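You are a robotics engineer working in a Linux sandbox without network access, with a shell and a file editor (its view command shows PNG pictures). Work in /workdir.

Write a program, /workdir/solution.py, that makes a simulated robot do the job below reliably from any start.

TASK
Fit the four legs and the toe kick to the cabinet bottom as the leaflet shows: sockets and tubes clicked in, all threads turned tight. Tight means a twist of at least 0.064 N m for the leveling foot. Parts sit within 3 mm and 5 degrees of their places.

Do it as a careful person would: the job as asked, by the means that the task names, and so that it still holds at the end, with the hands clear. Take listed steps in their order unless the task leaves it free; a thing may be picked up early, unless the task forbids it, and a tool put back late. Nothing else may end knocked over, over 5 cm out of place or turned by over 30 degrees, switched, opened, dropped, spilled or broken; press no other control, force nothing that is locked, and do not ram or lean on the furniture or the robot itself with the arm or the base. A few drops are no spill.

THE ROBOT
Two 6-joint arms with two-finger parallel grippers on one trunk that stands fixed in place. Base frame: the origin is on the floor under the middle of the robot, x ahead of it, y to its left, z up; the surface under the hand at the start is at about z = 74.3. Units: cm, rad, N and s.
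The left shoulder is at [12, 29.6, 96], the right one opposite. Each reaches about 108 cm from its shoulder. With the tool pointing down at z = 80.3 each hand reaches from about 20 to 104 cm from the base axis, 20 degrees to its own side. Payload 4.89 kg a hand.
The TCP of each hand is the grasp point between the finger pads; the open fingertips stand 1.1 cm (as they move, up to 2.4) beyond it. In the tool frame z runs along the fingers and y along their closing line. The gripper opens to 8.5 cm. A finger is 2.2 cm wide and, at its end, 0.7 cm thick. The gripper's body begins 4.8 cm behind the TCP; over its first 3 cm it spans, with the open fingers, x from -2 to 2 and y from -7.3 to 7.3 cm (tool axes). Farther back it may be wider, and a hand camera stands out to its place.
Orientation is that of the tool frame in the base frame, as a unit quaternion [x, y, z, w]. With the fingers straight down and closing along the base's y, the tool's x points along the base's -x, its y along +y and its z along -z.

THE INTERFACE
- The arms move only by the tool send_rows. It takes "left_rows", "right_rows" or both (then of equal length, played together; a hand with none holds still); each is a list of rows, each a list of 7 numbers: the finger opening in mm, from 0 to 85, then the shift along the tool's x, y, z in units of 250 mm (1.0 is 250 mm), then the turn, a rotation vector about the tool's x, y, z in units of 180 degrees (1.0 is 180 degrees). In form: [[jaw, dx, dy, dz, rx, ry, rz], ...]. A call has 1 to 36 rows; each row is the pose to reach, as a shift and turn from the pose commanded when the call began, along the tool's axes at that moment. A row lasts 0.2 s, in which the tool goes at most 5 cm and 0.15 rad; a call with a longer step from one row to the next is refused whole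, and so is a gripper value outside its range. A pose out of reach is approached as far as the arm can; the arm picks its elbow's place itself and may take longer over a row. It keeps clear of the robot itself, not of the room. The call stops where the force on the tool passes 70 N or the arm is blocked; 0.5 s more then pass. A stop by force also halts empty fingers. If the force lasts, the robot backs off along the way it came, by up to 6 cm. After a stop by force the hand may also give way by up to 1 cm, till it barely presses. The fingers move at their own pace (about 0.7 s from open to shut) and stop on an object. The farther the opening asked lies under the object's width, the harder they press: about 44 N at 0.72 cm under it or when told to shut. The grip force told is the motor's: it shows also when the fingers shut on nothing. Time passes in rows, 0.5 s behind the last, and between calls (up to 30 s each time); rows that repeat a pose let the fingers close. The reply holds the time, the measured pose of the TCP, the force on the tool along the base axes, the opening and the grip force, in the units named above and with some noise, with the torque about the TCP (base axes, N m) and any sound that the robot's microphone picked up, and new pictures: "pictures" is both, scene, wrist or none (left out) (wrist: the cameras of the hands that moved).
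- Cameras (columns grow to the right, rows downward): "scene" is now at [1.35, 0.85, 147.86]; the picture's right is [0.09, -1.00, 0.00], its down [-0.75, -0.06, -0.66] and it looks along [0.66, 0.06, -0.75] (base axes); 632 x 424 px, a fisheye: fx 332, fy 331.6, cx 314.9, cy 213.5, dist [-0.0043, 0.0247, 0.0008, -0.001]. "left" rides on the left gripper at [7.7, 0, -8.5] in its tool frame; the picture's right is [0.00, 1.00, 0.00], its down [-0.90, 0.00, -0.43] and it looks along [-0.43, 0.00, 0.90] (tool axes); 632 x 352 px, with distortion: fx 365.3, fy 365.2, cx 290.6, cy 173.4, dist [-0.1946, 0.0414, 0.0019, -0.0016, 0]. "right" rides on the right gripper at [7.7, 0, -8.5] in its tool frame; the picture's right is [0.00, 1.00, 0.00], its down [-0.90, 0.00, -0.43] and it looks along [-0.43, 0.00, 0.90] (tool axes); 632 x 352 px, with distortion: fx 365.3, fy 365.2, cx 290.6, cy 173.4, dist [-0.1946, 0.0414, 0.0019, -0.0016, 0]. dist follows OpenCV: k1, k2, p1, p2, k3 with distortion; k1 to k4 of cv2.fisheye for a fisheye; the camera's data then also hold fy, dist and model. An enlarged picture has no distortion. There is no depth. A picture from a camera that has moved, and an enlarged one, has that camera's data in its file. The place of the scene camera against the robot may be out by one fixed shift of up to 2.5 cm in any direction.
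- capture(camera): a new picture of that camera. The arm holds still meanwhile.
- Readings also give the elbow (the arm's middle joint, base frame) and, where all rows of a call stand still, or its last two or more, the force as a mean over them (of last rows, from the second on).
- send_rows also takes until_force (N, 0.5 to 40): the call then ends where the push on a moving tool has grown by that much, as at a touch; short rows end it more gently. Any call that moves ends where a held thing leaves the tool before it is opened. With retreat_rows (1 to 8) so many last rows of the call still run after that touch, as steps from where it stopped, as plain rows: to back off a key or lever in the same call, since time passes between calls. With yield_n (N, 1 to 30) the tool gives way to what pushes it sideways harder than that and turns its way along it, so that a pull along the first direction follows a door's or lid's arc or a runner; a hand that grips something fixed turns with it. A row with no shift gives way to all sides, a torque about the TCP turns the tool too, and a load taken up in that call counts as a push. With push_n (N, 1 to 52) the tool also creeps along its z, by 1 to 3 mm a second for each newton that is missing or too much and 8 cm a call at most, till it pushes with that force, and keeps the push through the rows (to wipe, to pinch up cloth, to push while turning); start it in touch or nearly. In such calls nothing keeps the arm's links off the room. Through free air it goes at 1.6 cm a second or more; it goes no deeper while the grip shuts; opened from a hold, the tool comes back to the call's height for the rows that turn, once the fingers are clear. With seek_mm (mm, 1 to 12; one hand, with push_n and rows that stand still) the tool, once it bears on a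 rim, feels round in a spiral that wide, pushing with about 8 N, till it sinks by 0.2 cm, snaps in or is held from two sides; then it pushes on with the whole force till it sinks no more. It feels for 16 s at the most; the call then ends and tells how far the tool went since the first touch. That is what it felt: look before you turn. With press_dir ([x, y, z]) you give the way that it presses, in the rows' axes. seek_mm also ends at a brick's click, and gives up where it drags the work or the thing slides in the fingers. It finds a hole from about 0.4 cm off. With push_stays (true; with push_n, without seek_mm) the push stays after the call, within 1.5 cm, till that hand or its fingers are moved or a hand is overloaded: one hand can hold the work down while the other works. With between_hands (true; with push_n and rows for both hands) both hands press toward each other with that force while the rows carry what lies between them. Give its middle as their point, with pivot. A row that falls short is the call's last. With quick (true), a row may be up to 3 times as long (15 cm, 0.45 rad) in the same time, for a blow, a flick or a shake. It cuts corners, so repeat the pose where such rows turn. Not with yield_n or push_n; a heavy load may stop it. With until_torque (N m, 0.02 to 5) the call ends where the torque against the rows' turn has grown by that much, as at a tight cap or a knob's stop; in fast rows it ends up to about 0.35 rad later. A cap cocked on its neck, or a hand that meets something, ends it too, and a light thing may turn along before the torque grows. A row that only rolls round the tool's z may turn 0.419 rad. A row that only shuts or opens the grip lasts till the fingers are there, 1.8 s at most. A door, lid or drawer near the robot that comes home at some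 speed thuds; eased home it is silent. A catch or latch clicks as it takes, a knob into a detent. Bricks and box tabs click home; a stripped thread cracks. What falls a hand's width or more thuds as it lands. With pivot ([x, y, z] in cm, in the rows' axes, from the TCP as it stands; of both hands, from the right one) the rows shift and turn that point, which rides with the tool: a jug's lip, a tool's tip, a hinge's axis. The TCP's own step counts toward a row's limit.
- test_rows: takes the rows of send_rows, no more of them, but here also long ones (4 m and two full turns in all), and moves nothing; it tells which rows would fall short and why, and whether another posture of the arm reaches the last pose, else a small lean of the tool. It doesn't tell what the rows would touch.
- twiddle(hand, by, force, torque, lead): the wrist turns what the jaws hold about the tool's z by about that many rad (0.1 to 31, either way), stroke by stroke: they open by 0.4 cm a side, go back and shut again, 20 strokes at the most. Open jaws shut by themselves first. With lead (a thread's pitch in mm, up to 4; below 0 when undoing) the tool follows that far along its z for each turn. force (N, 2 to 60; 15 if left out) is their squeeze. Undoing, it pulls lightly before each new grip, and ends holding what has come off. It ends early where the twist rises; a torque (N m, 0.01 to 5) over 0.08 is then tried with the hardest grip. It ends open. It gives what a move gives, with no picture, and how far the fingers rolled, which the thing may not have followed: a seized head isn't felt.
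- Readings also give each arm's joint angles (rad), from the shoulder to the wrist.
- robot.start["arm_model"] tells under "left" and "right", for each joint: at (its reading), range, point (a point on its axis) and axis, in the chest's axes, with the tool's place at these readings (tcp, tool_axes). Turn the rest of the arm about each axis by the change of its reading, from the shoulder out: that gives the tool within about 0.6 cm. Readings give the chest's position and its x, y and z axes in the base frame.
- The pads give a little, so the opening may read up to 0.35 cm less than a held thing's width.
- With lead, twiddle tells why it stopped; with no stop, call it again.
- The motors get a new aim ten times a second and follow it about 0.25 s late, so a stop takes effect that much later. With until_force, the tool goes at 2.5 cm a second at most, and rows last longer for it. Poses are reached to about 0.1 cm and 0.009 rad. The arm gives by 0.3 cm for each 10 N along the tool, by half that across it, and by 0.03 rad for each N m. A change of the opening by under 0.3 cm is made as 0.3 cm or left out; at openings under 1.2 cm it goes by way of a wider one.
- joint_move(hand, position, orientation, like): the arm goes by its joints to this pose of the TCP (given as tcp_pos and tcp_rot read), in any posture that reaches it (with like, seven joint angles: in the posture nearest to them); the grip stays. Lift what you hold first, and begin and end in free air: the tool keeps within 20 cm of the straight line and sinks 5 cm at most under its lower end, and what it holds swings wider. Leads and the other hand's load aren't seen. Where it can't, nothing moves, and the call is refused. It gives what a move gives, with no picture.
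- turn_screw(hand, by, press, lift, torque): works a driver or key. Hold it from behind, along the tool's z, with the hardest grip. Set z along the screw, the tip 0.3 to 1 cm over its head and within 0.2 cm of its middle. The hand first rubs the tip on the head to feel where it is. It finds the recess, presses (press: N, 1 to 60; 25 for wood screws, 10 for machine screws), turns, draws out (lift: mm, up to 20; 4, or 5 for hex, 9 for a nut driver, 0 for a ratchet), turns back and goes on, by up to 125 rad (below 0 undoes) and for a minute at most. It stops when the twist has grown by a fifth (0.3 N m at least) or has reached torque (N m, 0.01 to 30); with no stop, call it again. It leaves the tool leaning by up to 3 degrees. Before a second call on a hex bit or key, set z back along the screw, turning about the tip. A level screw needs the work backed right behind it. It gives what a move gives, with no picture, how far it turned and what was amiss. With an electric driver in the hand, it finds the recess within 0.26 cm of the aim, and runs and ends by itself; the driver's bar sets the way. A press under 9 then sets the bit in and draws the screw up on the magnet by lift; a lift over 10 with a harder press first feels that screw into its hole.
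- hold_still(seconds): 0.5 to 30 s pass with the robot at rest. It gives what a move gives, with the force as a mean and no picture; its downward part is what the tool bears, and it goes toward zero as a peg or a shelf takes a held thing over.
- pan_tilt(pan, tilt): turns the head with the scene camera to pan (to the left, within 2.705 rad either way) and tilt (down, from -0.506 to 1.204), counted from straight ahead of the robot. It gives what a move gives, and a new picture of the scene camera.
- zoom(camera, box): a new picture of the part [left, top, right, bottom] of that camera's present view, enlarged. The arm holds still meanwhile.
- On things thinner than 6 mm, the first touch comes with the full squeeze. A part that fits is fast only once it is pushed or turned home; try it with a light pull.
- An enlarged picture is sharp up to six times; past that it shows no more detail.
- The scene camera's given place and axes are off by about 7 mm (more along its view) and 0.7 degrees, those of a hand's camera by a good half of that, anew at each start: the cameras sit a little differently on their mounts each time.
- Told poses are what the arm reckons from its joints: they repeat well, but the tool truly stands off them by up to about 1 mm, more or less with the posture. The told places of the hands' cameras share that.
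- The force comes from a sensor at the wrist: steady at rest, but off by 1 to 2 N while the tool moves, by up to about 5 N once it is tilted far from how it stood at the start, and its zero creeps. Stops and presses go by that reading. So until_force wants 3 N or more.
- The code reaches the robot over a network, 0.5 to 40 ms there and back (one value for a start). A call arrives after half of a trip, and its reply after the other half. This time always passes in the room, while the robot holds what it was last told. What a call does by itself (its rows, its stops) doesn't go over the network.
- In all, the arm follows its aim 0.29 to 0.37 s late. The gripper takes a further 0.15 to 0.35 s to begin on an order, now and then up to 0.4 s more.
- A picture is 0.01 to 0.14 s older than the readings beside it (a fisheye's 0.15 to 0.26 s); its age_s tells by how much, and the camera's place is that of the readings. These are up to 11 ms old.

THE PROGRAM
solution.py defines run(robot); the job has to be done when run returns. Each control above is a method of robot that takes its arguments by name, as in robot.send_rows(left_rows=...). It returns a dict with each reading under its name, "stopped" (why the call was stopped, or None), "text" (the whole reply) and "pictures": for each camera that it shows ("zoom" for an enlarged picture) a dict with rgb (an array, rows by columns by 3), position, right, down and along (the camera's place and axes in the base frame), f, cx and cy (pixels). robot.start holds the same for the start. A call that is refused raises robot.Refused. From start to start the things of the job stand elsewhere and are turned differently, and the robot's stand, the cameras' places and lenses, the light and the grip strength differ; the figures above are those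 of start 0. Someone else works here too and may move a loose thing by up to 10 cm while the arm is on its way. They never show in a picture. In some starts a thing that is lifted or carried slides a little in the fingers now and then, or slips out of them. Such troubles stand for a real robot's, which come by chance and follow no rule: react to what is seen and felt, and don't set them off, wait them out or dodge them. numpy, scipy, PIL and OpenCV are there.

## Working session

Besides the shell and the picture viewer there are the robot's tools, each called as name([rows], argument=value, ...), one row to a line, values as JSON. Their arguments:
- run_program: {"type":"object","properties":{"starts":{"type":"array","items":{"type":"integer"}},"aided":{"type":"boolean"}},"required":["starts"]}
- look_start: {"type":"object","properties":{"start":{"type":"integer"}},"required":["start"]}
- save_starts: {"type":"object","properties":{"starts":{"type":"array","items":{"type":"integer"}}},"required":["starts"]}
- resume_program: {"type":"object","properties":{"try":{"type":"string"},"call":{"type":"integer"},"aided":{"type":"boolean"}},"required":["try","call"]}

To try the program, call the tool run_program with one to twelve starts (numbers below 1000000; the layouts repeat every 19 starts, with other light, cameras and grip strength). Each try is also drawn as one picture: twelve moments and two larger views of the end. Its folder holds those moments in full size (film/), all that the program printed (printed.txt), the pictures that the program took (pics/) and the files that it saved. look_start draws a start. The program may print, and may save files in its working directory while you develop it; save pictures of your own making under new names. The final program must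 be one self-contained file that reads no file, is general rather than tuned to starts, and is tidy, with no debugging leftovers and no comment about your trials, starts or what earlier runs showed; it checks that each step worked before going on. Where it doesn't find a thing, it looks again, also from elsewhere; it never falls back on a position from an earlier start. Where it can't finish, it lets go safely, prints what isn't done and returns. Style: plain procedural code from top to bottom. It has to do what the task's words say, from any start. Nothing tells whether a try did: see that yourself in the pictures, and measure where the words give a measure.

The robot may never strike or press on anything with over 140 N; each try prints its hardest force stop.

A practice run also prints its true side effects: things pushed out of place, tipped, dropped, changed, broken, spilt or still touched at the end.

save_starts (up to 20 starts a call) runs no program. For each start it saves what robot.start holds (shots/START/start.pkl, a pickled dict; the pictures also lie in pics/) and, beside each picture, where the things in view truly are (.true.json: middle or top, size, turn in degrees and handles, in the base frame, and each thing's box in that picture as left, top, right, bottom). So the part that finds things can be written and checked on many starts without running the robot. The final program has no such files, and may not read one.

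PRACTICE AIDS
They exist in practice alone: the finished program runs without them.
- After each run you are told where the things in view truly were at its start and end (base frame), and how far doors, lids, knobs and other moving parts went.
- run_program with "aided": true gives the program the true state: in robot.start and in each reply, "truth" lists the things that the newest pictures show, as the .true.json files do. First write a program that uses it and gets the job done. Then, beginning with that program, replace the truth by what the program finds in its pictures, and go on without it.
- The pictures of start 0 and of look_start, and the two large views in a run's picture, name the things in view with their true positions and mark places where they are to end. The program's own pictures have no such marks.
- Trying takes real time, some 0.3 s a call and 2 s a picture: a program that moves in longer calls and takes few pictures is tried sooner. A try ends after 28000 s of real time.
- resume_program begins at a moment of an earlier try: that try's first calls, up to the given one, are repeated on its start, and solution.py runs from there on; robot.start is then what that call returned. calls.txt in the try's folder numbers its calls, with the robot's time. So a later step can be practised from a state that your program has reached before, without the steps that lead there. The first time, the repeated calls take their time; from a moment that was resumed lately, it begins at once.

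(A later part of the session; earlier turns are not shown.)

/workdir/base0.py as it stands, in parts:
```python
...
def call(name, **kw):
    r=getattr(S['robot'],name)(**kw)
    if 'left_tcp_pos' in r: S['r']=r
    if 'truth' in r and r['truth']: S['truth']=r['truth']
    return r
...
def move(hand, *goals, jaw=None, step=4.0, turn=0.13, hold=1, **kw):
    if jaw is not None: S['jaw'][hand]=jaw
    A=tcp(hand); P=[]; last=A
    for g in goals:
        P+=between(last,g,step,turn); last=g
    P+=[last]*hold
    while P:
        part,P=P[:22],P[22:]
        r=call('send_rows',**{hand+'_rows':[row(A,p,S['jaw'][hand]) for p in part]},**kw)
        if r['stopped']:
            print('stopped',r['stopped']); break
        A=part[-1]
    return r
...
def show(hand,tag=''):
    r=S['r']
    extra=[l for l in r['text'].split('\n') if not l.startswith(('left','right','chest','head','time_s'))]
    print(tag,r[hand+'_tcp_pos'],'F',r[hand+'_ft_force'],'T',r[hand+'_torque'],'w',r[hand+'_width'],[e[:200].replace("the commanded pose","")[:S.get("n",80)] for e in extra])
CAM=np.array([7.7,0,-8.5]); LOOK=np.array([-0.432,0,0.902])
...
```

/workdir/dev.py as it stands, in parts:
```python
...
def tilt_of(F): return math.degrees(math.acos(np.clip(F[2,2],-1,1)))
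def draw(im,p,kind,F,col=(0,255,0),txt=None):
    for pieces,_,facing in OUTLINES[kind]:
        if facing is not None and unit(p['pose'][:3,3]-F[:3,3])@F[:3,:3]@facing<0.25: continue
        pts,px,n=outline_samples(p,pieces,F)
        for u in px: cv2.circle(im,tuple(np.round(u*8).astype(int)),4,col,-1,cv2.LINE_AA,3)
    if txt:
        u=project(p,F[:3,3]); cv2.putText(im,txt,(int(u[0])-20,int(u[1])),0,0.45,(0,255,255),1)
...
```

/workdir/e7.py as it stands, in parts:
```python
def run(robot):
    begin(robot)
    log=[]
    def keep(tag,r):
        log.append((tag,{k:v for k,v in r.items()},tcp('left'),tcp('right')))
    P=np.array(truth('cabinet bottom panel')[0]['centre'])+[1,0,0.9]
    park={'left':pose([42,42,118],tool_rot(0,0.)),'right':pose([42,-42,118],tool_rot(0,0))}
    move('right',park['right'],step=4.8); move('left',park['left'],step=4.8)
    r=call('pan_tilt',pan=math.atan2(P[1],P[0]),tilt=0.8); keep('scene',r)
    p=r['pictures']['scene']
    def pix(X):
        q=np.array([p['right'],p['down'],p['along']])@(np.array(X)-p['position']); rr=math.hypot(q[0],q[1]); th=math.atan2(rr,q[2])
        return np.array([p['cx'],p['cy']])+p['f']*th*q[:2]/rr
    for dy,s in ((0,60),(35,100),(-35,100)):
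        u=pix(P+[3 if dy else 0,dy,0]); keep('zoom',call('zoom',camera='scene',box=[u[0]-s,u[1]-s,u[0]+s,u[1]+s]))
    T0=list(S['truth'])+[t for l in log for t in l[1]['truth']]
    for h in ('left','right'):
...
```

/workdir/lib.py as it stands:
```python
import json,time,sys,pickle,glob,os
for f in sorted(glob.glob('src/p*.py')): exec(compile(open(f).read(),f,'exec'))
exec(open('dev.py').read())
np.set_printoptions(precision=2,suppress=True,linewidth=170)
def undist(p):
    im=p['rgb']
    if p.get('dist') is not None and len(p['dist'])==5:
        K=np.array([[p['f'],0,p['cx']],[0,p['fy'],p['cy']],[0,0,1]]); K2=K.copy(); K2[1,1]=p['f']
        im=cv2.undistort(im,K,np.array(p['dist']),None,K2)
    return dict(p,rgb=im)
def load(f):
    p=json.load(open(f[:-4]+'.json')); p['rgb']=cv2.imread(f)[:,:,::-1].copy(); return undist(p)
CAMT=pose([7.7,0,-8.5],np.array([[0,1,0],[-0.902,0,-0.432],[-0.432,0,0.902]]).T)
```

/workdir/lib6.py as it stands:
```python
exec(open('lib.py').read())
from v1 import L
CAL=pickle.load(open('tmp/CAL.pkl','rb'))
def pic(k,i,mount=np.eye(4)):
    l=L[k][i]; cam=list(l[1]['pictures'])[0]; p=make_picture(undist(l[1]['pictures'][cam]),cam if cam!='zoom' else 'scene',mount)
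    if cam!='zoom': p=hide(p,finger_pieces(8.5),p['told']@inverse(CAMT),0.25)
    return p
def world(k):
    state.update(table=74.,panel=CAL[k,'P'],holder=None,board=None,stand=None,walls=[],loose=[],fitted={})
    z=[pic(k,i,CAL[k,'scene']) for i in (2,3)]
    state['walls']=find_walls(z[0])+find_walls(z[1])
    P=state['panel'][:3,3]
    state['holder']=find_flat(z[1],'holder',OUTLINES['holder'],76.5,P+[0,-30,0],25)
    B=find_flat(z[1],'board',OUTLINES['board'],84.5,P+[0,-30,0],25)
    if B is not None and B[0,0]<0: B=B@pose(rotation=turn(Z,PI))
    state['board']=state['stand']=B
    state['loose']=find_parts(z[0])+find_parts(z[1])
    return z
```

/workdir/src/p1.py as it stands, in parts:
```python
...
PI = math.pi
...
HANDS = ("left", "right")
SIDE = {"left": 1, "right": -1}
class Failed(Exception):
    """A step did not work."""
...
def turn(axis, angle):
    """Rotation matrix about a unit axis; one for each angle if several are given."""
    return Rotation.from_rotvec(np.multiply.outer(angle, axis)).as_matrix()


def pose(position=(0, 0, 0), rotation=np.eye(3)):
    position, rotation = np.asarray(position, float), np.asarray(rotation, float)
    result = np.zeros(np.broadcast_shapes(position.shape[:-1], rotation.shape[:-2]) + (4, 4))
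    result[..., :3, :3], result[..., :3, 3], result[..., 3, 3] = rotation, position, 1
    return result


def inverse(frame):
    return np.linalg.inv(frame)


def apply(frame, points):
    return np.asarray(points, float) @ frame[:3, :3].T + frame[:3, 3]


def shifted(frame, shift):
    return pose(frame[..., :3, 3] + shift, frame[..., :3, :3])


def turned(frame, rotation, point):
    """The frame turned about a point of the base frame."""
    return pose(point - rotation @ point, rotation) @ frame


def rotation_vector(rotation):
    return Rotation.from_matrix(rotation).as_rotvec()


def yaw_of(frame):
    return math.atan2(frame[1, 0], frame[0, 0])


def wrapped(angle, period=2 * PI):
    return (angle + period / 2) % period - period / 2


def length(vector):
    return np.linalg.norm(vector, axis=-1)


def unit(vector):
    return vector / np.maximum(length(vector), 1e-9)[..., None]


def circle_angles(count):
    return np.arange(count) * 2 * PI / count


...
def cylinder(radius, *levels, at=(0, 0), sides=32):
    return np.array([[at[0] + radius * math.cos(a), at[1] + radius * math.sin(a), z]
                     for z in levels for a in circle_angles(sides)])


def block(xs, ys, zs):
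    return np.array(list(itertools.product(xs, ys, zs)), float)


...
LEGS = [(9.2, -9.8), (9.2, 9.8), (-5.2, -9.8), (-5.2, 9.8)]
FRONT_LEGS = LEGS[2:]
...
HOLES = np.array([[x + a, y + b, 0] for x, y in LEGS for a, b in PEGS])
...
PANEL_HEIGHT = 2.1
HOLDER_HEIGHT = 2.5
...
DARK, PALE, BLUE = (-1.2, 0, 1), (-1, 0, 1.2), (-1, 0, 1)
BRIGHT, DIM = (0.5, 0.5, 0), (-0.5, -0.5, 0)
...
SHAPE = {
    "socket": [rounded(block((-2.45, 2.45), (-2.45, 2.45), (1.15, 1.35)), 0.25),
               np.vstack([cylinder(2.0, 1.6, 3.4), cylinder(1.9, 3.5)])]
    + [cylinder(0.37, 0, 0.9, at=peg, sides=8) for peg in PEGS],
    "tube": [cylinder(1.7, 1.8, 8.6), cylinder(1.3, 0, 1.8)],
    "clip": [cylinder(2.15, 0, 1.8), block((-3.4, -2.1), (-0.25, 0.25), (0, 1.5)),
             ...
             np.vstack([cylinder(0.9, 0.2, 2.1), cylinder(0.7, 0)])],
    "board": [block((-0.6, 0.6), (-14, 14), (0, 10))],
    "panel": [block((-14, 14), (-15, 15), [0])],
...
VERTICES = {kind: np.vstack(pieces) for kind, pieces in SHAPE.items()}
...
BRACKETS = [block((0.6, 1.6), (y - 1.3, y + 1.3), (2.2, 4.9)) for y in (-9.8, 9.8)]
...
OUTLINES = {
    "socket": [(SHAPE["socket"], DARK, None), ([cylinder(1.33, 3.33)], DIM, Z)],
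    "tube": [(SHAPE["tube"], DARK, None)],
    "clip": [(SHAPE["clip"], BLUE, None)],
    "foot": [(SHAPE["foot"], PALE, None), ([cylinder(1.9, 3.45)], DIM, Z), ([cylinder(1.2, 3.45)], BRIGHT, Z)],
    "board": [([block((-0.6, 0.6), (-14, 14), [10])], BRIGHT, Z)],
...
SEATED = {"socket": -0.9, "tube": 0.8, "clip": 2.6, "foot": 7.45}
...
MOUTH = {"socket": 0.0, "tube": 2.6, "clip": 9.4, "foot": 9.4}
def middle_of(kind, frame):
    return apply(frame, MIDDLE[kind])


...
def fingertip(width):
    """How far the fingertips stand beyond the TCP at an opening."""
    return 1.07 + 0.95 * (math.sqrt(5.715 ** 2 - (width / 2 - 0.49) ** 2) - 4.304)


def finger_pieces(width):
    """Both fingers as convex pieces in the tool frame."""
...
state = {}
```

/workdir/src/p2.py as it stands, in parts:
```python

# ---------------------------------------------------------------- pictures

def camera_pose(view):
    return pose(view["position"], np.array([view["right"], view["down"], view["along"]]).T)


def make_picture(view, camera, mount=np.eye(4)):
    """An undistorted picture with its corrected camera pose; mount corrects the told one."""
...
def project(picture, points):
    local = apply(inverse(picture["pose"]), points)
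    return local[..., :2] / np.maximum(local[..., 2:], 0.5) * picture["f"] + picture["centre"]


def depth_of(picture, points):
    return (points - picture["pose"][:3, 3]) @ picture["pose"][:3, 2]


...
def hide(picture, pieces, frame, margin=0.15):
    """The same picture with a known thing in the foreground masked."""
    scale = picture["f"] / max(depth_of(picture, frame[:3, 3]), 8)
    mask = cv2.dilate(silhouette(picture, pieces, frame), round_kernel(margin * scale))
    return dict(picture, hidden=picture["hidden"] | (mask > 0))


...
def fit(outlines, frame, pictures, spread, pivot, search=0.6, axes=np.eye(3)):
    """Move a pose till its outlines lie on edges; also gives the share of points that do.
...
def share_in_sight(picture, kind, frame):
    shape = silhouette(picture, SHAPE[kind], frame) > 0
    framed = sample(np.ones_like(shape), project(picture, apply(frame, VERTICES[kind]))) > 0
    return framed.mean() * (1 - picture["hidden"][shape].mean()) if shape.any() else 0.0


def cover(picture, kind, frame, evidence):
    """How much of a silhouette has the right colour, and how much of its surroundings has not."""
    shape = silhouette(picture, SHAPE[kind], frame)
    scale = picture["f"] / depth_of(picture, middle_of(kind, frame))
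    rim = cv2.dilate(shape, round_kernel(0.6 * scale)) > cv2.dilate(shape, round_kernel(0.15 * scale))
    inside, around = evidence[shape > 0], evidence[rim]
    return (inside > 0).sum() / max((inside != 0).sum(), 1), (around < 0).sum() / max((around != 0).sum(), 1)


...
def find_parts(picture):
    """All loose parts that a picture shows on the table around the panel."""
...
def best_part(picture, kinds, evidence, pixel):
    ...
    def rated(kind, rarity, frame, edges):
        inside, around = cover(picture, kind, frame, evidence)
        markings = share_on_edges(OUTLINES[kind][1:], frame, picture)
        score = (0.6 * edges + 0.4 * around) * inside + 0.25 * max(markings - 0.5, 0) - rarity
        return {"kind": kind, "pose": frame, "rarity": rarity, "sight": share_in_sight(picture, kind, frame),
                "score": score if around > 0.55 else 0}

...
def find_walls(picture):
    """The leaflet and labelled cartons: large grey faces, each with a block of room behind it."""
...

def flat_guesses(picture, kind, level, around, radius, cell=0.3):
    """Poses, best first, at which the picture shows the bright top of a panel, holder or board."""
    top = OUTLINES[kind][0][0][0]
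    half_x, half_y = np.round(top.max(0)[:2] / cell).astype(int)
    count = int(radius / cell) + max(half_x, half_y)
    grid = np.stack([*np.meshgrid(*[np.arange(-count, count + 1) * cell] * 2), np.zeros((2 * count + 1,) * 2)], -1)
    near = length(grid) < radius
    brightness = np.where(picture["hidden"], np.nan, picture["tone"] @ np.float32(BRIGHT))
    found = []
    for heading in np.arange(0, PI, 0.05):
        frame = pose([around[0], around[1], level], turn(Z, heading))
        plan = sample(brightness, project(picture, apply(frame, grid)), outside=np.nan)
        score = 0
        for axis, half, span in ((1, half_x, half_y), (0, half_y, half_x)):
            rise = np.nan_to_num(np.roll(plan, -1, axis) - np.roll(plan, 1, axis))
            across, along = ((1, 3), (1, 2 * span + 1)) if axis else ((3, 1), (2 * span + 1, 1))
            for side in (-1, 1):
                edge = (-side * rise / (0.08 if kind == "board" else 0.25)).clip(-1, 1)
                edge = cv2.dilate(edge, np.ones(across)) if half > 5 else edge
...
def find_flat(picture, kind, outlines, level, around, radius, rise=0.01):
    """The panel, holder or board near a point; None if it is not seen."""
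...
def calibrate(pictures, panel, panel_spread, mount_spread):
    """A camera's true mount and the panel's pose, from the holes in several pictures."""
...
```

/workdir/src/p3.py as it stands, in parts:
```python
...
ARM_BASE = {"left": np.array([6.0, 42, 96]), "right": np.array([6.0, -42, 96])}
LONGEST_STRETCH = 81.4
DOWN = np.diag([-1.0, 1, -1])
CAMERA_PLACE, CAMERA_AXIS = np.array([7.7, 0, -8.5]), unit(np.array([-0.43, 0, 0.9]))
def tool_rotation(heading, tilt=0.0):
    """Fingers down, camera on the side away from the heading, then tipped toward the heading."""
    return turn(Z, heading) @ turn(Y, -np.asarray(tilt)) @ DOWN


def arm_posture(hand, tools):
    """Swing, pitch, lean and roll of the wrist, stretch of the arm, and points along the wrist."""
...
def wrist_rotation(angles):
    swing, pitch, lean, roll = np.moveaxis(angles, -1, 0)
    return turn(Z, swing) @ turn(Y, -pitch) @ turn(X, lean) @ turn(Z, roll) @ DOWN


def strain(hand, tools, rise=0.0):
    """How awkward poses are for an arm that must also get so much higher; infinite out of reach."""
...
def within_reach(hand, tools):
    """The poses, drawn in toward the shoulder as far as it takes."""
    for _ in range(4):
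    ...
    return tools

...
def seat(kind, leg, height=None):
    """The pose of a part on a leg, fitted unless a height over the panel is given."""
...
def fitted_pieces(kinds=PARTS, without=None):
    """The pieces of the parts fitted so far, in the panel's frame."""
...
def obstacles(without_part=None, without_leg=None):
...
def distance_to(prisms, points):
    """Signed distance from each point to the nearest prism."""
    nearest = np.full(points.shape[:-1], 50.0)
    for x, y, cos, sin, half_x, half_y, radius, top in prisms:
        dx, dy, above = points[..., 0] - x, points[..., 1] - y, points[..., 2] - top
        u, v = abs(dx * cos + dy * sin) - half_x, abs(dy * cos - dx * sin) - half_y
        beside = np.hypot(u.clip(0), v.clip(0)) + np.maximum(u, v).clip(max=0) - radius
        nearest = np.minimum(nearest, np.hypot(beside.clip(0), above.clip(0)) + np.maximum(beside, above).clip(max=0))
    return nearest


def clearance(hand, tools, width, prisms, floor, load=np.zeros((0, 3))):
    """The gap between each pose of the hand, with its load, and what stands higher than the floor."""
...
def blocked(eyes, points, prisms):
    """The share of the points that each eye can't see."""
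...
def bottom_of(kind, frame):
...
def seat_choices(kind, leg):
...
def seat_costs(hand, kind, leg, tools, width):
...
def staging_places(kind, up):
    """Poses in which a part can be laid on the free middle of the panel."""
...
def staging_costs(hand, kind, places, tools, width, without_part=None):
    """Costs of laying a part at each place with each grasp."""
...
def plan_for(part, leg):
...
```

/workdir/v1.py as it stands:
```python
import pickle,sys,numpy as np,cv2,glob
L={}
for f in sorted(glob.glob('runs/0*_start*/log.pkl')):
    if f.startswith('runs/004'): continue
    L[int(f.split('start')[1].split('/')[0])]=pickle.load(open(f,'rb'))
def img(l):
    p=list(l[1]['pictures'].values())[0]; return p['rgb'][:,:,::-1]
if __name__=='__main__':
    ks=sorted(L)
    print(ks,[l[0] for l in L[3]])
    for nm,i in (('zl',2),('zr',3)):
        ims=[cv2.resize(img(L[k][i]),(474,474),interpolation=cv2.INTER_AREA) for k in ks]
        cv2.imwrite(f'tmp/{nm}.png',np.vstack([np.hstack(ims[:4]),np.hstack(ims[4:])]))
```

View /workdir/runs/008_start2/pics/428_right.png

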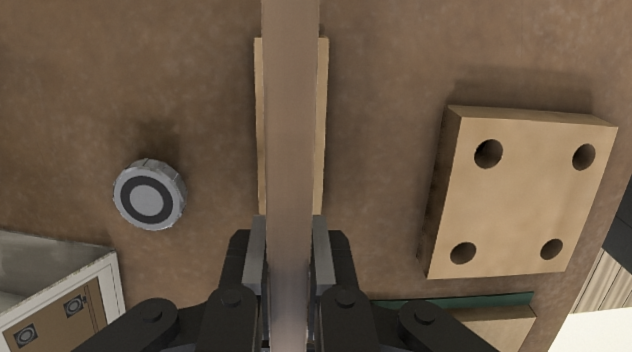

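```bash
cd /workdir && cat > src/p4.py <<'EOF'


# ---------------------------------------------------------------- moving

def command(name, **arguments):
    reply = getattr(state["robot"], name)(**arguments)
    if "left_tcp_pos" in reply:
        state["reading"] = reply
    state["snapped"] |= "snap" in reply["text"]
    return reply


def reading(hand, name):
    return state["reading"][f"{hand}_{name}"]


def tool(hand):
    return pose(reading(hand, "tcp_pos"), Rotation.from_quat(reading(hand, "tcp_rot")).as_matrix())


def held_by(hand):
    held = state["held"]
    return held if held and held["hand"] == hand else None


def send(hand, start, path, **options):
    """One call of rows through poses; tells why it was stopped, if it was."""
    steps = inverse(start) @ np.array(path)
    rows = np.c_[np.full(len(path), 10 * state["opening"][hand]), steps[:, :3, 3] / 25, rotation_vector(steps[:, :3, :3]) / PI]
    stopped = command("send_rows", **{f"{hand}_rows": rows.tolist()}, **options)["stopped"]
    held = held_by(hand)
    if held and reading(hand, "width") < 0.5 * held["width"]:
        state["held"] = None
        raise Failed(f"the {held['kind']} slipped out of the fingers")
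    return stopped


def stand(hand, rows, **options):
    return send(hand, np.eye(4), [np.eye(4)] * rows, **options)


def set_fingers(hand, opening):
    state["opening"][hand] = min(opening, 8.5)
    stand(hand, 2)


def steps_between(start, goal, stride):
    shift, turning = goal[:3, 3] - start[:3, 3], rotation_vector(start[:3, :3].T @ goal[:3, :3])
    count = max(1, math.ceil(length(shift) / stride), math.ceil(length(turning) / 0.145))
    shares = np.arange(1, count + 1)[:, None] / count
    return list(pose(start[:3, 3] + shares * shift, start[:3, :3] @ Rotation.from_rotvec(shares * turning).as_matrix()))


def move(hand, *goals, stride=4.8, **options):
    """Go through poses in straight lines; tells why the arm was stopped, if it was."""
    path = [tool(hand)]
    for goal in goals + goals[-1:]:
        path += steps_between(path[-1], goal, stride)
    for first in range(0, len(path) - 1, 20):
        stopped = send(hand, path[first], path[first + 1:first + 21], **options)
        if stopped:
            return stopped
    return None


def miss(hand, goal):
    """How far the hand is from a pose, with turns counted at a lever of 10 cm."""
    error = inverse(goal) @ tool(hand)
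    return max(length(error[:3, 3]), 10 * length(rotation_vector(error[:3, :3])))


def go(hand, *goals, within=1.0, stride=4.8):
    """Move through free air, and correct the arrival if it is not within a tolerance."""
    for _ in range(3):
        stopped = move(hand, *goals, stride=stride)
        if stopped:
            raise Failed(f"the {hand} arm was stopped: {stopped}")
        if miss(hand, goals[-1]) < within:
            return
        goals = goals[-1:]
    if miss(hand, goals[-1]) > within + 0.3:
        raise Failed(f"the {hand} arm fell short")


def load_of(hand):
    """Points of what the hand holds, in the tool frame."""
    held = held_by(hand)
    if not held:
        return np.zeros((0, 3))
    points = VERTICES[held["kind"]]
    return apply(held["pose"], points[::max(1, len(points) // 40) | 1])


def span_of(hand):
    return reading(hand, "width") if held_by(hand) else max(state["opening"][hand], reading(hand, "width"))


def wrist_path(hand, start, goal):
    """Poses along a straight line, with the joints of the wrist turning evenly."""
    first, last = arm_posture(hand, start)[0], arm_posture(hand, goal)[0]
    shift = goal[:3, 3] - start[:3, 3]
    count = max(1, math.ceil(abs(last - first).sum() / 0.14), math.ceil(length(shift) / 4))
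    shares = np.linspace(0, 1, count + 1)[:, None]
    return within_reach(hand, pose(start[:3, 3] + shares * shift, wrist_rotation(first + shares * (last - first))))


def travel(hand, goal, within=1.0, stride=4.8):
    """Go up, over and down to a pose, no higher than it takes to pass everything."""
    for other in HANDS:
        if other != hand:
            park(other)
    state["parked"][hand] = False
    pass_over(hand, goal, within, stride)


def pass_over(hand, goal, within=1.0, stride=4.8):
    start, prisms = tool(hand), obstacles()
    for level in np.arange(min(start[2, 3], goal[2, 3]), 125, 1.5):
        path = wrist_path(hand, *(shifted(end, max(level - end[2, 3], 0) * Z) for end in (start, goal)))
        if clearance(hand, path, span_of(hand), prisms, state["table"] + 4.5, load_of(hand)).min() > 1.8:
            break
    rise, descent = (within_reach(hand, np.array(steps_between(end, shifted(end, (top - end[2, 3]) * Z), stride)))
                     for end, top in ((start, path[0, 2, 3]), (goal, path[-1, 2, 3])))
    go(hand, *rise, *path, *descent[::-1], goal, within=within, stride=stride)


def parking_pose(hand):
    return pose([42, SIDE[hand] * 42, 118], DOWN)


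def park(hand):
    if not state["parked"][hand]:
        state["opening"][hand] = 8.5 if tool(hand)[2, 3] > state["table"] + 18 else state["opening"][hand]
        pass_over(hand, parking_pose(hand), within=3)
        state["parked"][hand] = True


def downward(hand):
    return (-tool(hand)[2, :3]).tolist()


def ease_off(hand):
    """Rise till the hand hardly presses any more."""
    for _ in range(3):
        push = reading(hand, "ft_force")[2]
        if push > 7:
            move(hand, shifted(tool(hand), 0.03 * push * Z))


# ---------------------------------------------------------------- looking

def hand_picture(hand):
    view = command("capture", camera=hand)["pictures"][hand]
    lens, ideal = (np.array([[view["f"], 0, view["cx"]], [0, fy, view["cy"]], [0, 0, 1]]) for fy in (view["fy"], view["f"]))
    rgb = cv2.undistort(view["rgb"], lens, np.array(view["dist"]), None, ideal)
    picture = make_picture(dict(view, rgb=rgb), hand, state["mount"][hand])
    return hide(picture, finger_pieces(reading(hand, "width")), tool(hand), 0.25)


def turn_head(point):
    tilt = math.atan2(state["head"]["position"][2] - point[2], length(point[:2]))
    state["head"] = command("pan_tilt", pan=math.atan2(point[1], point[0]), tilt=min(tilt, 1.2))["pictures"]["scene"]


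def scene_picture(point, radius):
    """An enlarged picture of the surroundings of a point."""
    view = state["head"]
    local = apply(inverse(camera_pose(view) @ state["mount"]["scene"]), point)
    pixel = [view["cx"], view["cy"]] + view["f"] * math.atan2(length(local[:2]), local[2]) * unit(local[:2])
    size = np.array(view["rgb"].shape[1::-1])
    half = min(view["f"] * math.atan2(radius, length(local)), size[1] / 2 - 1)
    pixel = pixel.clip(half, size - half)
    zoomed = command("zoom", camera="scene", box=[*(pixel - half).tolist(), *(pixel + half).tolist()])["pictures"]["zoom"]
    return make_picture(zoomed, "scene", state["mount"]["scene"])


def aiming(point, rotations, distance, aside=0.0):
    """Tool poses whose camera has a point at a distance, in the middle or some way aside."""
    offset = CAMERA_PLACE + np.multiply.outer(distance, CAMERA_AXIS) + np.multiply.outer(aside, Y)
    return pose(point - np.einsum("...ij,...j->...i", rotations, offset), rotations)


def viewpoint(hand, targets, distance, like=None, asides=(0,), without=(None, None)):
    """The best pose from which the hand's camera sees some points, and its cost."""
    heading, tilt, farther, aside = (values.ravel() for values in np.meshgrid(
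        circle_angles(24), np.arange(-0.3, 0.8, 0.15), (0, 3, 7, 12), asides))
    tools = aiming(targets.mean(0), tool_rotation(heading, tilt), distance + farther, aside)
    costs = strain(hand, tools, 1) + 0.12 * farther + 3 * tilt ** 2
    if like is not None:
        costs += 0.5 * abs(arm_posture(hand, tools)[0] - arm_posture(hand, like)[0]).sum(-1)
    order = np.argsort(costs)[:300]
    tools, costs = tools[order], costs[order]
    costs += 12 * blocked(tools[:, :3, 3] + tools[:, :3, :3] @ CAMERA_PLACE, targets, obstacles(*without))
    costs[clearance(hand, tools, span_of(hand), obstacles(), state["table"] + 4.5, load_of(hand)) < 1.8] = np.inf
    return tools[costs.argmin()], costs.min()


def look(hand, targets, distance, **preferences):
    goal, cost = viewpoint(hand, targets, distance, **preferences)
    if not np.isfinite(cost):
        raise Failed(f"the {hand} camera can't be brought to see the place")
    travel(hand, goal)
    return hand_picture(hand)


def around(point, radius):
    return point + cylinder(radius, 0, sides=6)


def in_plain_sight(picture, part):
    eye, middle = picture["pose"][:3, 3], middle_of(part["kind"], part["pose"])
    return share_in_sight(picture, part["kind"], part["pose"]) > 0.85 and blocked(eye, around(middle, 1.5), obstacles(part)) == 0


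def note_parts(picture):
    """Bring the list of loose parts up to date with a picture."""
    picture = hide(picture, fitted_pieces(), state["panel"], 0.3)
    if state["board"] is not None:
        picture = hide(picture, BRACKETS, state["board"], 0.3)
    found, kept = find_parts(picture), []
    for part in found:
        near = depth_of(picture, part["pose"][:3, 3]) < 34
        part["seen by"] = picture["camera"] if near and part["sight"] > 0.8 else None
    for old in state["loose"]:
        old["seen by"] = None
        twins = [part for part in found if length(middle_of(part["kind"], part["pose"]) - middle_of(old["kind"], old["pose"])) < 3]
        if twins and all(part["sight"] < 0.8 for part in twins):
            found = [part for part in found if all(part is not twin for twin in twins)]
            kept.append(old)
        elif not twins and not in_plain_sight(picture, old):
            kept.append(old)
    state["loose"] = kept + found


def survey():
    """Look over the whole table with the scene camera."""
    for hand in HANDS:
        park(hand)
    for side in (-36, 36, 0):
        note_parts(scene_picture(state["panel"][:3, 3] + [3, side, 0], 34))


def search(kind):
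    """Look for a part from the head, then with the hands into the places that it can't see."""
    def missing():
        return all(part["kind"] != kind for part in state["loose"])

    if state["stand"] is not None and state["board"] is not None:
        places = [apply(state["stand"], [9, y, 1]) for y in (-7, 7)]
    else:
        places = []
    places += [apply(state["panel"], [x, y, 0]) for y in (0, -25, 25, -48, 48) for x in (-8, 14, 30)]
    if state["disturbed"]:
        survey()
        state["disturbed"] = False
    for place in places:
        if not missing():
            return
        cost, hand = min((viewpoint(hand, around(place, 4), 30)[1], hand) for hand in HANDS)
        if cost < 15:
            state["opening"][hand] = 8.5
            note_parts(look(hand, around(place, 4), 30))
    if missing():
        survey()
    if missing():
        raise Failed(f"no {kind} is to be found")


def calibrate_hand(hand):
    """Find how a hand's camera sits on its mount, and with it the panel's pose."""
    middle = apply(state["panel"], [2, 0, 0])
    outward = unit((middle - ARM_BASE[hand]) * (X + Y))
    bearing, pictures = math.atan2(outward[1], outward[0]), []
    for heading, tilt, aside in ((-1.3, 0, 0), (-0.3, 0.35, -8), (0.3, 0.35, 8), (0, -0.1, 0), (1.3, 0, 0)):
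        travel(hand, within_reach(hand, aiming(middle, tool_rotation(bearing + heading, tilt), 33, aside)), within=3)
        pictures.append(hand_picture(hand))
    state["mount"][hand], panel = calibrate(pictures, state["panel"], [5, 5, 0.3, 0.1], [0.4] * 3 + [0.012] * 3)
    return panel


def prepare():
    """Find the panel, calibrate the cameras on its holes and take stock of the table."""
    for hand in HANDS:
        go(hand, parking_pose(hand), within=3)
    level = state["table"] + PANEL_HEIGHT
    for ahead in ([70, 0], [60, 35], [60, -35]):
        turn_head(np.append(ahead, level))
        rough = find_flat(scene_picture(np.append(ahead, level), 55), "panel", OUTLINES["panel"][:1], level, ahead, 30)
        if rough is not None:
            turn_head(rough[:3, 3])
            close_up = scene_picture(rough[:3, 3], 22)
            state["panel"] = find_flat(close_up, "panel", OUTLINES["panel"], level, rough[:3, 3], 6)
            if state["panel"] is not None:
                break
    else:
        raise Failed("the panel is not to be found")
    overview = scene_picture(state["panel"][:3, 3] + 12 * X, 75)
    state["walls"] = find_walls(overview)
    first, second = (calibrate_hand(hand) for hand in HANDS)
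    state["panel"] = pose((first[:3, 3] + second[:3, 3]) / 2, turn(Z, yaw_of(first) + wrapped(yaw_of(second) - yaw_of(first)) / 2))
    state["table"] = state["panel"][2, 3] - PANEL_HEIGHT
    state["mount"]["scene"], _ = calibrate([close_up], state["panel"], [0.01, 0.01, 0.01, 1e-4], [2] * 3 + [0.015] * 3)
    state["walls"] = find_walls(dict(overview, pose=overview["told"] @ state["mount"]["scene"]))
    for hand in HANDS:
        park(hand)
    for side in (-30, 30):
        place = state["panel"][:3, 3] + [0, side, 0]
        picture = scene_picture(place, 34)
        if state["holder"] is None:
            state["holder"] = find_flat(picture, "holder", OUTLINES["holder"], state["table"] + HOLDER_HEIGHT, place, 22)
        if state["board"] is None:
            state["board"] = state["stand"] = find_board(picture, place)
    survey()


def find_board(picture, place):
    board = find_flat(picture, "board", OUTLINES["board"], state["table"] + 10.5, place, 22)
    if board is not None and board[0, 0] < 0:
        board = board @ pose(rotation=turn(Z, PI))
    return board
EOF
cat > src/p5.py <<'EOF'


# ---------------------------------------------------------------- taking and holding

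def choose(kind, leg):
    """The plan for the part of a kind that is easiest to fit."""
    search(kind)
    parts = [part for part in state["loose"] if part["kind"] == kind]
    plans = [plan_for(part, leg) for part in parts]

    def effort(plan):
        part = plan["part"]
        return plan["cost"] + 3 * part["failures"] + 4 * max(0.7 - part["score"], 0) - 2 * (part["seen by"] == plan.get("hand", ""))

    return min(plans, key=effort)


def pick(hand, kind, frame, grasp, opening, width):
    """Take hold of a thing from above."""
    goal = frame @ grasp
    state["opening"][hand] = opening
    travel(hand, shifted(goal, 3.5 * Z), within=0.12)
    move(hand, goal, stride=0.5, until_force=7)
    if miss(hand, goal) > 0.45:
        raise Failed(f"the fingers met something on the way to the {kind}")
    set_fingers(hand, 0)
    if abs(reading(hand, "width") - width + 0.1) > 0.45:
        set_fingers(hand, opening)
        raise Failed(f"the fingers missed the {kind}")
    state["held"] = {"hand": hand, "kind": kind, "width": width, "pose": centred(kind, inverse(tool(hand)) @ frame)}


def centred(kind, frame):
    """A part's pose in the tool frame, once the pads have squared and centred it."""
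    axis = frame[:3, 2]
    squared = unit(axis * (X + Z))
    frame = turned(frame, Rotation.from_rotvec(np.cross(axis, squared)).as_matrix(), middle_of(kind, frame))
    return shifted(frame, -frame[1, 3] * Y)


def let_go(hand):
    held, state["held"] = state["held"], None
    set_fingers(hand, held["width"] + 1.6)


def measure_held(picture):
    """Fit the held part's pose in the fingers to a picture."""
    held = state["held"]
    kind, place = held["kind"], tool(held["hand"])
    frame = place @ held["pose"]
    closing, axis = place[:3, 1], frame[:3, 2]
    axes = np.array([closing, unit(np.cross(axis, closing)), axis]).T
    pivot = apply(place, (fingertip(held["width"]) - 1) * Z)

    def fitted(swing, slide, search):
        start = shifted(turned(frame, turn(closing, swing), pivot), axes[:, 1:] @ slide)
        result, share = fit(OUTLINES[kind], start, [picture], [0.04, 0.3, 0.3, 0.1, 0.01, 0.15], pivot, search, axes)
        return share - 0.1 * abs(swing) - 0.04 * length(np.array(slide)), result

    share, best = fitted(0, (0, 0), 0.4)
    if share < 0.75:
        tries = [fitted(swing, slide, 0.6) for swing in (0, -0.25, 0.25, -0.5, 0.5) for slide in ((0, 0), (0, -0.8), (0.8, 0), (-0.8, 0))]
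        share, best = max(tries + [(share + 0.05, best)], key=lambda result: result[0])
    if share < 0.35:
        raise Failed(f"the {kind} doesn't sit in the fingers as it should")
    held["pose"] = inverse(place) @ best
    return hide(picture, SHAPE[kind], best)


def assembly_outlines():
    """What can be seen of the panel with the parts fitted so far."""
    free = [hole for index, hole in enumerate(HOLES) if ("socket", LEGS[index // 4]) not in state["fitted"]]
    bores = [cylinder(1.33, 3.33 + SEATED["socket"], at=leg) for leg in LEGS
             if ("socket", leg) in state["fitted"] and ("tube", leg) not in state["fitted"]]
    groups = [([cylinder(0.4, 0, at=hole, sides=12) for hole in free] + bores, DIM, Z),
              (fitted_pieces(("socket", "tube")), DARK, None), (fitted_pieces(("foot",)), PALE, None)]
    return OUTLINES["panel"][:1] + [group for group in groups if group[0]]


def measure_panel(picture, leg):
    """Follow the panel, which slides a little on its mat when parts are pushed in."""
    picture = hide(picture, fitted_pieces(("clip",)), state["panel"], 0.1)
    panel, share = fit(assembly_outlines(), state["panel"], [picture], [1, 1, 0.01, 1e-4, 1e-4, 0.03],
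                       apply(state["panel"], [*leg, 0]), 0.9)
    if share < 0.3:
        raise Failed("the panel is not where it was")
    state["panel"] = pose(panel[:3, 3], turn(Z, yaw_of(panel)))


def lay_down(hand, places):
    """Lay the held part at the most convenient of some poses."""
    held = state["held"]
    kind = held["kind"]
    measure_held(hand_picture(hand))
    if kind in ("tube", "foot"):
        spins = pose(rotation=turn(Z, circle_angles(72)))
    else:
        spins = np.eye(4)[None]
    grasps_now = spins @ inverse(held["pose"])
    costs = staging_costs(hand, kind, places, grasps_now, held["width"])
    costs += 5 * abs((places[:, None] @ grasps_now)[..., 2, 1])
    if not np.isfinite(costs.min()):
        raise Failed(f"there is no room to lay the {kind} down")
    place, grasp = np.unravel_index(costs.argmin(), costs.shape)
    goal = places[place] @ grasps_now[grasp]
    travel(hand, shifted(goal, Z), within=0.15)
    move(hand, shifted(goal, -0.4 * Z), stride=0.15, until_force=3.5)
    frame = tool(hand) @ held["pose"]
    let_go(hand)
    state["loose"].append({"kind": kind, "pose": frame, "score": 1, "sight": 1, "seen by": None, "failures": 0})


def fetch(kind, leg):
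    """Take up a part in such a way that it can be fitted to a leg."""
    for _ in range(14):
        plan = choose(kind, leg)
        part = plan["part"]
        middle = middle_of(kind, part["pose"])
        hand = plan.get("hand") or min(HANDS, key=lambda hand: length(middle - ARM_BASE[hand]))
        if part["seen by"] != hand:
            state["opening"][hand] = 8.5
            like = part["pose"] @ plan["grasp"] if "grasp" in plan else None
            part["failures"] += 0.3
            note_parts(look(hand, around(middle, 2), 19, like=like, without=(part, None)))
            continue
        if "grasp" not in plan:
            raise Failed(f"the {kind} lies where no hand can take it")
        part["seen by"], part["failures"] = None, part["failures"] + 1
        pick(hand, kind, part["pose"], plan["grasp"], plan["opening"], plan["width"])
        state["loose"] = [dict(other, **{"seen by": None}) for other in state["loose"] if other is not part]
        if plan["stage"] is None:
            return hand
        go(hand, shifted(tool(hand), 5 * Z))
        lay_down(hand, plan["stage"][None])
    raise Failed(f"no {kind} could be taken up")


# ---------------------------------------------------------------- fitting

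def best_seating(hand, kind, leg):
    """The hand's pose when the part that it holds is seated."""
    held = state["held"]
    tools = seat_choices(kind, leg) @ inverse(held["pose"])
    costs = seat_costs(hand, kind, leg, tools, held["width"])
    costs += 0.1 * abs(arm_posture(hand, tools)[0] - arm_posture(hand, tool(hand))[0]).sum(-1)
    if not np.isfinite(costs.min()):
        raise Failed(f"the {kind} can't be brought to its seat as it is held")
    return tools[costs.argmin()]


def enter(hand, kind, leg):
    """Look at part and seat, then lower the part till it is in; gives the hand's pose for the end."""
    mouth = seat(kind, leg, MOUTH[kind])[:3, 3]
    picture = look(hand, around(mouth, 2), 21, like=best_seating(hand, kind, leg), asides=(-5, 5), without=(None, leg))
    measure_panel(measure_held(picture), leg)
    goal, depth = best_seating(hand, kind, leg), MOUTH[kind] - SEATED[kind]
    travel(hand, shifted(goal, (depth + 0.6) * Z), within=0.06)
    if move(hand, shifted(goal, (depth - 0.7) * Z), stride=0.15, until_force=4):
        stand(hand, 3, push_n=6 if kind == "foot" else 10, seek_mm=4, press_dir=downward(hand))
    if tool(hand)[2, 3] - goal[2, 3] > depth - 0.25:
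        raise Failed(f"the {kind} didn't find its way in")
    return goal


def click_in(hand, kind, leg):
    state["snapped"] = False
    goal = enter(hand, kind, leg)
    for force in (12, 25, 38, 51):
        if not state["snapped"]:
            stand(hand, 5, push_n=force, press_dir=downward(hand))
    height = tool(hand)[2, 3] - goal[2, 3]
    ease_off(hand)
    if not state["snapped"] or height > 0.4:
        raise Failed(f"the {kind} didn't click in")
    let_go(hand)


def slide_on(hand, kind, leg):
    goal = enter(hand, kind, leg)
    if tool(hand)[2, 3] - goal[2, 3] > 0.3:
        stand(hand, 5, push_n=8, press_dir=downward(hand))
    height = tool(hand)[2, 3] - goal[2, 3]
    ease_off(hand)
    if height > 0.5:
        raise Failed("the clip stuck on the tube")
    let_go(hand)


def turning_pose(hand, top):
    """The most upright pose in which the hand can turn a foot whose top is at a point."""
    outward = unit((top - ARM_BASE[hand]) * (X + Y))
    for lean in np.arange(0, 0.15, 0.01):
        rotation = tool_rotation(math.atan2(outward[1], outward[0]), lean)
        goal = pose(top + rotation[:, 2] * (2.1 - fingertip(5.05)), rotation)
        if arm_posture(hand, goal)[1] < LONGEST_STRETCH:
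            break
    return goal


def screw_in(hand, kind, leg):
    enter(hand, kind, leg)
    start, foot = tool(hand), tool(hand) @ state["held"]["pose"]
    send(hand, start, [turned(start, turn(Z, -angle), foot[:3, 3]) for angle in np.arange(1, 8) * 0.14],
         push_n=4, press_dir=downward(hand))
    top = apply(tool(hand) @ state["held"]["pose"], 3.45 * Z)
    let_go(hand)
    state["fitted"][kind, leg] = pose([*leg, top[2] - 3.45 - state["panel"][2, 3]])
    goal = turning_pose(hand, top)
    go(hand, *wrist_path(hand, tool(hand), goal), goal, within=0.08)
    for _ in range(4):
        reply = command("twiddle", hand=hand, by=25, torque=0.11, lead=4)
        if "rose to the torque" in reply["text"]:
            break
    else:
        raise Failed("the foot doesn't come tight")
    state["opening"][hand] = reading(hand, "width")


def withdraw():
    """After a mishap, get the hands free, with anything that they hold laid down."""
    state["disturbed"] = True
    held = state["held"]
    if held:
        hand, kind = held["hand"], held["kind"]
        bottom = bottom_of(kind, tool(hand) @ held["pose"])
        go(hand, within_reach(hand, shifted(tool(hand), max(state["panel"][2, 3] + MOUTH[kind] + 2 - bottom, 0) * Z)), stride=1.5)
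        lay_down(hand, np.concatenate([staging_places(kind, up) for up in ([X] if kind == "tube" else [Z])]))


def install(kind, leg, fitting):
    for _ in range(5):
        try:
            hand = fetch(kind, leg)
            fitting(hand, kind, leg)
            state["fitted"][kind, leg] = pose([*leg, SEATED[kind]])
            return
        except Failed as trouble:
            print(f"{trouble}; trying again")
            withdraw()
    raise Failed(f"a {kind} is not fitted")


def run(robot):
    state.update(robot=robot, reading=robot.start, head=robot.start["pictures"]["scene"], snapped=False, disturbed=False,
                 opening={hand: 8.5 for hand in HANDS}, parked={hand: True for hand in HANDS}, held=None,
                 mount={camera: np.eye(4) for camera in HANDS + ("scene",)}, table=74.0,
                 panel=None, holder=None, board=None, stand=None, walls=[], loose=[], fitted={})
    prepare()
    for kind, legs, fitting in (("socket", LEGS, click_in), ("tube", LEGS, click_in), ("clip", FRONT_LEGS, slide_on),
                                ("foot", LEGS, screw_in)):
        for leg in legs:
            install(kind, leg, fitting)
    for hand in HANDS:
        park(hand)
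EOF
python3 - <<'EOF'
s=open('/workdir/src/p2.py').read()
s=s.replace('''        return {"kind": kind, "pose": frame, "rarity": rarity, "sight": share_in_sight(picture, kind, frame),
                "score": score if around > 0.55 else 0}''','''        return {"kind": kind, "pose": frame, "rarity": rarity, "sight": share_in_sight(picture, kind, frame),
                "score": score if clear > 0.55 else 0, "failures": 0}''')
s=s.replace("inside, around = cover(","inside, clear = cover(").replace("0.4 * around) * inside","0.4 * clear) * inside")
s=s.replace("inside, around = evidence[shape > 0], evidence[rim]","inside, outside = evidence[shape > 0], evidence[rim]").replace("(around < 0).sum() / max((around != 0).sum(), 1)","(outside < 0).sum() / max((outside != 0).sum(), 1)")
s=s.replace("level, around, radius","level, centre, radius").replace("[around[0], around[1], level]","[centre[0], centre[1], level]")
open('/workdir/src/p2.py','w').write(s)
s=open('/workdir/src/p3.py').read()
s=s.replace('''    nearest = np.full(points.shape[:-1], 50.0)
    for x, y, cos, sin, half_x, half_y, radius, top in prisms:
        dx, dy, above = points[..., 0] - x, points[..., 1] - y, points[..., 2] - top
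        u, v = abs(dx * cos + dy * sin) - half_x, abs(dy * cos - dx * sin) - half_y
        beside = np.hypot(u.clip(0), v.clip(0)) + np.maximum(u, v).clip(max=0) - radius
        nearest = np.minimum(nearest, np.hypot(beside.clip(0), above.clip(0)) + np.maximum(beside, above).clip(max=0))
    return nearest
''','''    nearest = np.full(points.shape[:-1], 10.0)
    for x, y, cos, sin, half_x, half_y, radius, top in prisms:
        size = half_x + half_y + radius + 10
        near = (points[..., 2] < top + 10) & (abs(points[..., 1] - y) < size) & (abs(points[..., 0] - x) < size)
        dx, dy, above = (points[near] - [x, y, top]).T
        u, v = abs(dx * cos + dy * sin) - half_x, abs(dy * cos - dx * sin) - half_y
        beside = np.hypot(u.clip(0), v.clip(0)) + np.maximum(u, v).clip(max=0) - radius
        nearest[near] = np.minimum(nearest[near], np.hypot(beside.clip(0), above.clip(0)) + np.maximum(beside, above).clip(max=0))
    return nearest
''').replace('"""Signed distance from each point to the nearest prism."""','"""Signed distance from each point to the nearest prism, up to 10 cm."""')
open('/workdir/src/p3.py','w').write(s)
s=open('/workdir/src/p1.py').read()
s=s.replace('"board": [block((-0.6, 0.6), (-14, 14), (0, 10))]','"board": [block((-0.6, 0.6), np.linspace(-14, 14, 15), (0, 10))]')
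open('/workdir/src/p1.py','w').write(s)
EOF
cat > t9.py <<'EOF'
exec(open('lib6.py').read())
for k in sorted(L):
    world(k); print('start',k,state['panel'][:2,3])
    for kind,legs in (("socket", LEGS), ("tube", LEGS), ("clip", FRONT_LEGS),("foot", LEGS)):
        s=''; t0=time.time()
        for leg in legs:
            ps=[p for p in state['loose'] if p['kind']==kind and p['score']>0.55]
            if ps:
                pl=min([plan_for(p,leg) for p in ps],key=lambda p:p['cost'])
                if 'grasp' in pl:
                    g=pl['grasp']; s+=' %s%.1f%s(t%.2f)'%(pl['hand'][0],pl['cost'],'S' if pl['stage'] is not None else '',math.acos(np.clip(-g[2,2],-1,1)))
                else: s+=' NONE'+str(middle_of(kind,pl['part']['pose']).round())+str(round(tilt_of(pl['part']['pose'])))
                state['loose']=[p for p in state['loose'] if p is not pl['part']]
            state['fitted'][kind,leg]=pose([*leg,SEATED[kind]])
        print('  ',kind,s,'%.0fs'%(time.time()-t0))
EOF
python3 t9.py
```

```text
start 3 [66.57 16.05]
   socket  l0.5(t0.00) l0.5(t0.00) l0.5(t0.00) l0.5(t0.00) 0s
   tube  l0.9(t0.90) l1.0(t0.75) l1.0(t0.90) l2.7(t0.90) 0s
   clip  r0.6(t0.00) r0.9(t0.15) 0s
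   foot  r0.5(t0.00) l1.0(t0.00) r0.5(t0.00) r5.0S(t0.75) 7s
start 4 [76.5  16.04]
   socket  l0.6(t0.00) l0.5(t0.00) l0.6(t0.00) l1.0(t0.30) 0s
   tube  l1.1(t0.75) l1.1(t0.75) l1.1(t0.90) NONE[83. 38. 76.]87 0s
   clip  r0.8(t0.00) l1.5(t0.30) 0s
   foot  l0.8(t0.00) l1.3(t0.00) r0.5(t0.00) NONE[79. -8. 77.]90 3s
start 6 [76.45  0.93]
   socket  r0.8(t0.15) l0.5(t0.00) l0.5(t0.00) l2.5(t0.60) 0s
   tube  l1.0(t0.90) l1.0(t0.90) l1.0(t0.90) l1.0(t0.90) 0s
   clip  r0.5(t0.00) 0s
   foot  r0.8(t0.00) l1.3(t0.00) r0.7(t0.00) 2s
start 7 [81.56  1.02]
   socket  r1.1(t0.30) l0.8(t0.15) l0.6(t0.00) l1.2(t0.30) 0s
   tube  l1.2(t0.90) l1.6(t0.90) NONE[85. 23. 76.]93 NONE[105.  23.  76.]84 0s
   clip  r0.5(t0.00) r3.0(t0.15) 0s
   foot  r1.5(t0.04) r5.0S(t0.30) r4.5S(t0.75) r4.7S(t0.75) 8s
start 9 [81.47 16.06]
   socket  l0.9(t0.15) l0.6(t0.00) l0.5(t0.00) l1.5(t0.45) 0s
   tube  l1.0(t0.90) l1.0(t0.75) l2.2(t1.05) NONE[106.  56.  76.]84 0s
   clip  r0.7(t0.00) l0.8(t0.00) 0s
   foot  l1.8(t0.07) l1.2(t0.00) r0.6(t0.00) l2.2(t0.10) 4s
start 10 [81.54 -4.04]
   socket  r0.7(t0.15) l1.0(t0.15) l0.8(t0.15) l0.9(t0.15) 0s
   tube  l0.9(t0.90) l1.0(t0.75) r3.0(t0.75) NONE[101.  22.  76.]82 0s
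   clip  r0.7(t0.00) 0s
   foot  r1.1(t0.00) r5.4S(t0.30) r0.6(t0.00) r4.8S(t0.60) 9s
start 14 [66.45  5.95]
   socket  l0.5(t0.00) l0.5(t0.00) l0.5(t0.00) l0.5(t0.00) 0s
   tube  l1.0(t0.90) l1.4(t1.05) l3.5(t1.05) l1.1(t0.75) 0s
   clip  r0.5(t0.00) r0.7(t0.00) 0s
   foot  r0.7(t0.00) l2.7(t0.10) r1.9(t0.00) 0s
start 15 [66.42  5.91]
   socket  l0.5(t0.00) l0.5(t0.00) l0.5(t0.00) l0.5(t0.00) 0s
   tube  l1.1(t0.90) l1.2(t0.90) l1.2(t0.90) r1.2(t0.75) 0s
   clip  r0.5(t0.00) r0.7(t0.00) 0s
   foot  r0.5(t0.00) l0.5(t0.00) r1.0(t0.00) r1.3(t0.00) 1s
```

```bash
cd /workdir && cat > t10.py <<'EOF'
exec(open('lib6.py').read())
ims=[]
for k in (4,7,9,10):
    z=world(k); im=gam(z[0])
    for f in state['loose']: draw(im,z[0],f['kind'],f['pose'],txt='%.2f'%f['score'])
    for w in state['walls']:
        px=project(z[0],w).astype(np.int32)
        for a,b in ((0,4),(4,5),(5,1),(1,0)): cv2.line(im,tuple(px[a]),tuple(px[b]),(0,0,255),1)
    ims.append(im)
    T={t['name']:t for l in L[k] for t in l[1]['truth']}
    print(k,[(n,T[n]['centre'],T[n]['size'],T[n]['yaw']) for n in T if n in('leaflet','cabinet leg carton')],[t['centre'] for t in L[k][2][1]['truth'] if 'tube' in t['name']])
cv2.imwrite('tmp/a.png',np.vstack([np.hstack(ims[:2]),np.hstack(ims[2:])]))
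EOF
python3 t10.py
```

```text
4 [] [[82.9, 37.9, 75.7], [70.3, 59.5, 75.7], [94.9, 40.2, 75.7], [66.1, 46.1, 75.7]]
7 [('leaflet', [111.2, -9.0, 87.3], [42.0, 19.3, 26.5], -98.0)] [[85.5, 30.5, 75.7], [84.7, 22.9, 75.7], [104.6, 23.2, 75.7], [68.9, 44.2, 75.7]]
9 [('leaflet', [112.0, 4.8, 87.3], [42.0, 19.3, 26.5], -100.0)] [[67.0, 40.1, 75.7], [77.1, 66.1, 75.7], [80.4, 39.6, 75.7], [105.6, 55.6, 75.7]]
10 [('leaflet', [115.5, 0.1, 87.3], [42.0, 19.3, 26.5], -89.0)] [[79.8, 23.5, 75.7], [84.2, 39.9, 75.7], [81.1, 14.2, 75.7], [100.7, 21.4, 75.7]]
```

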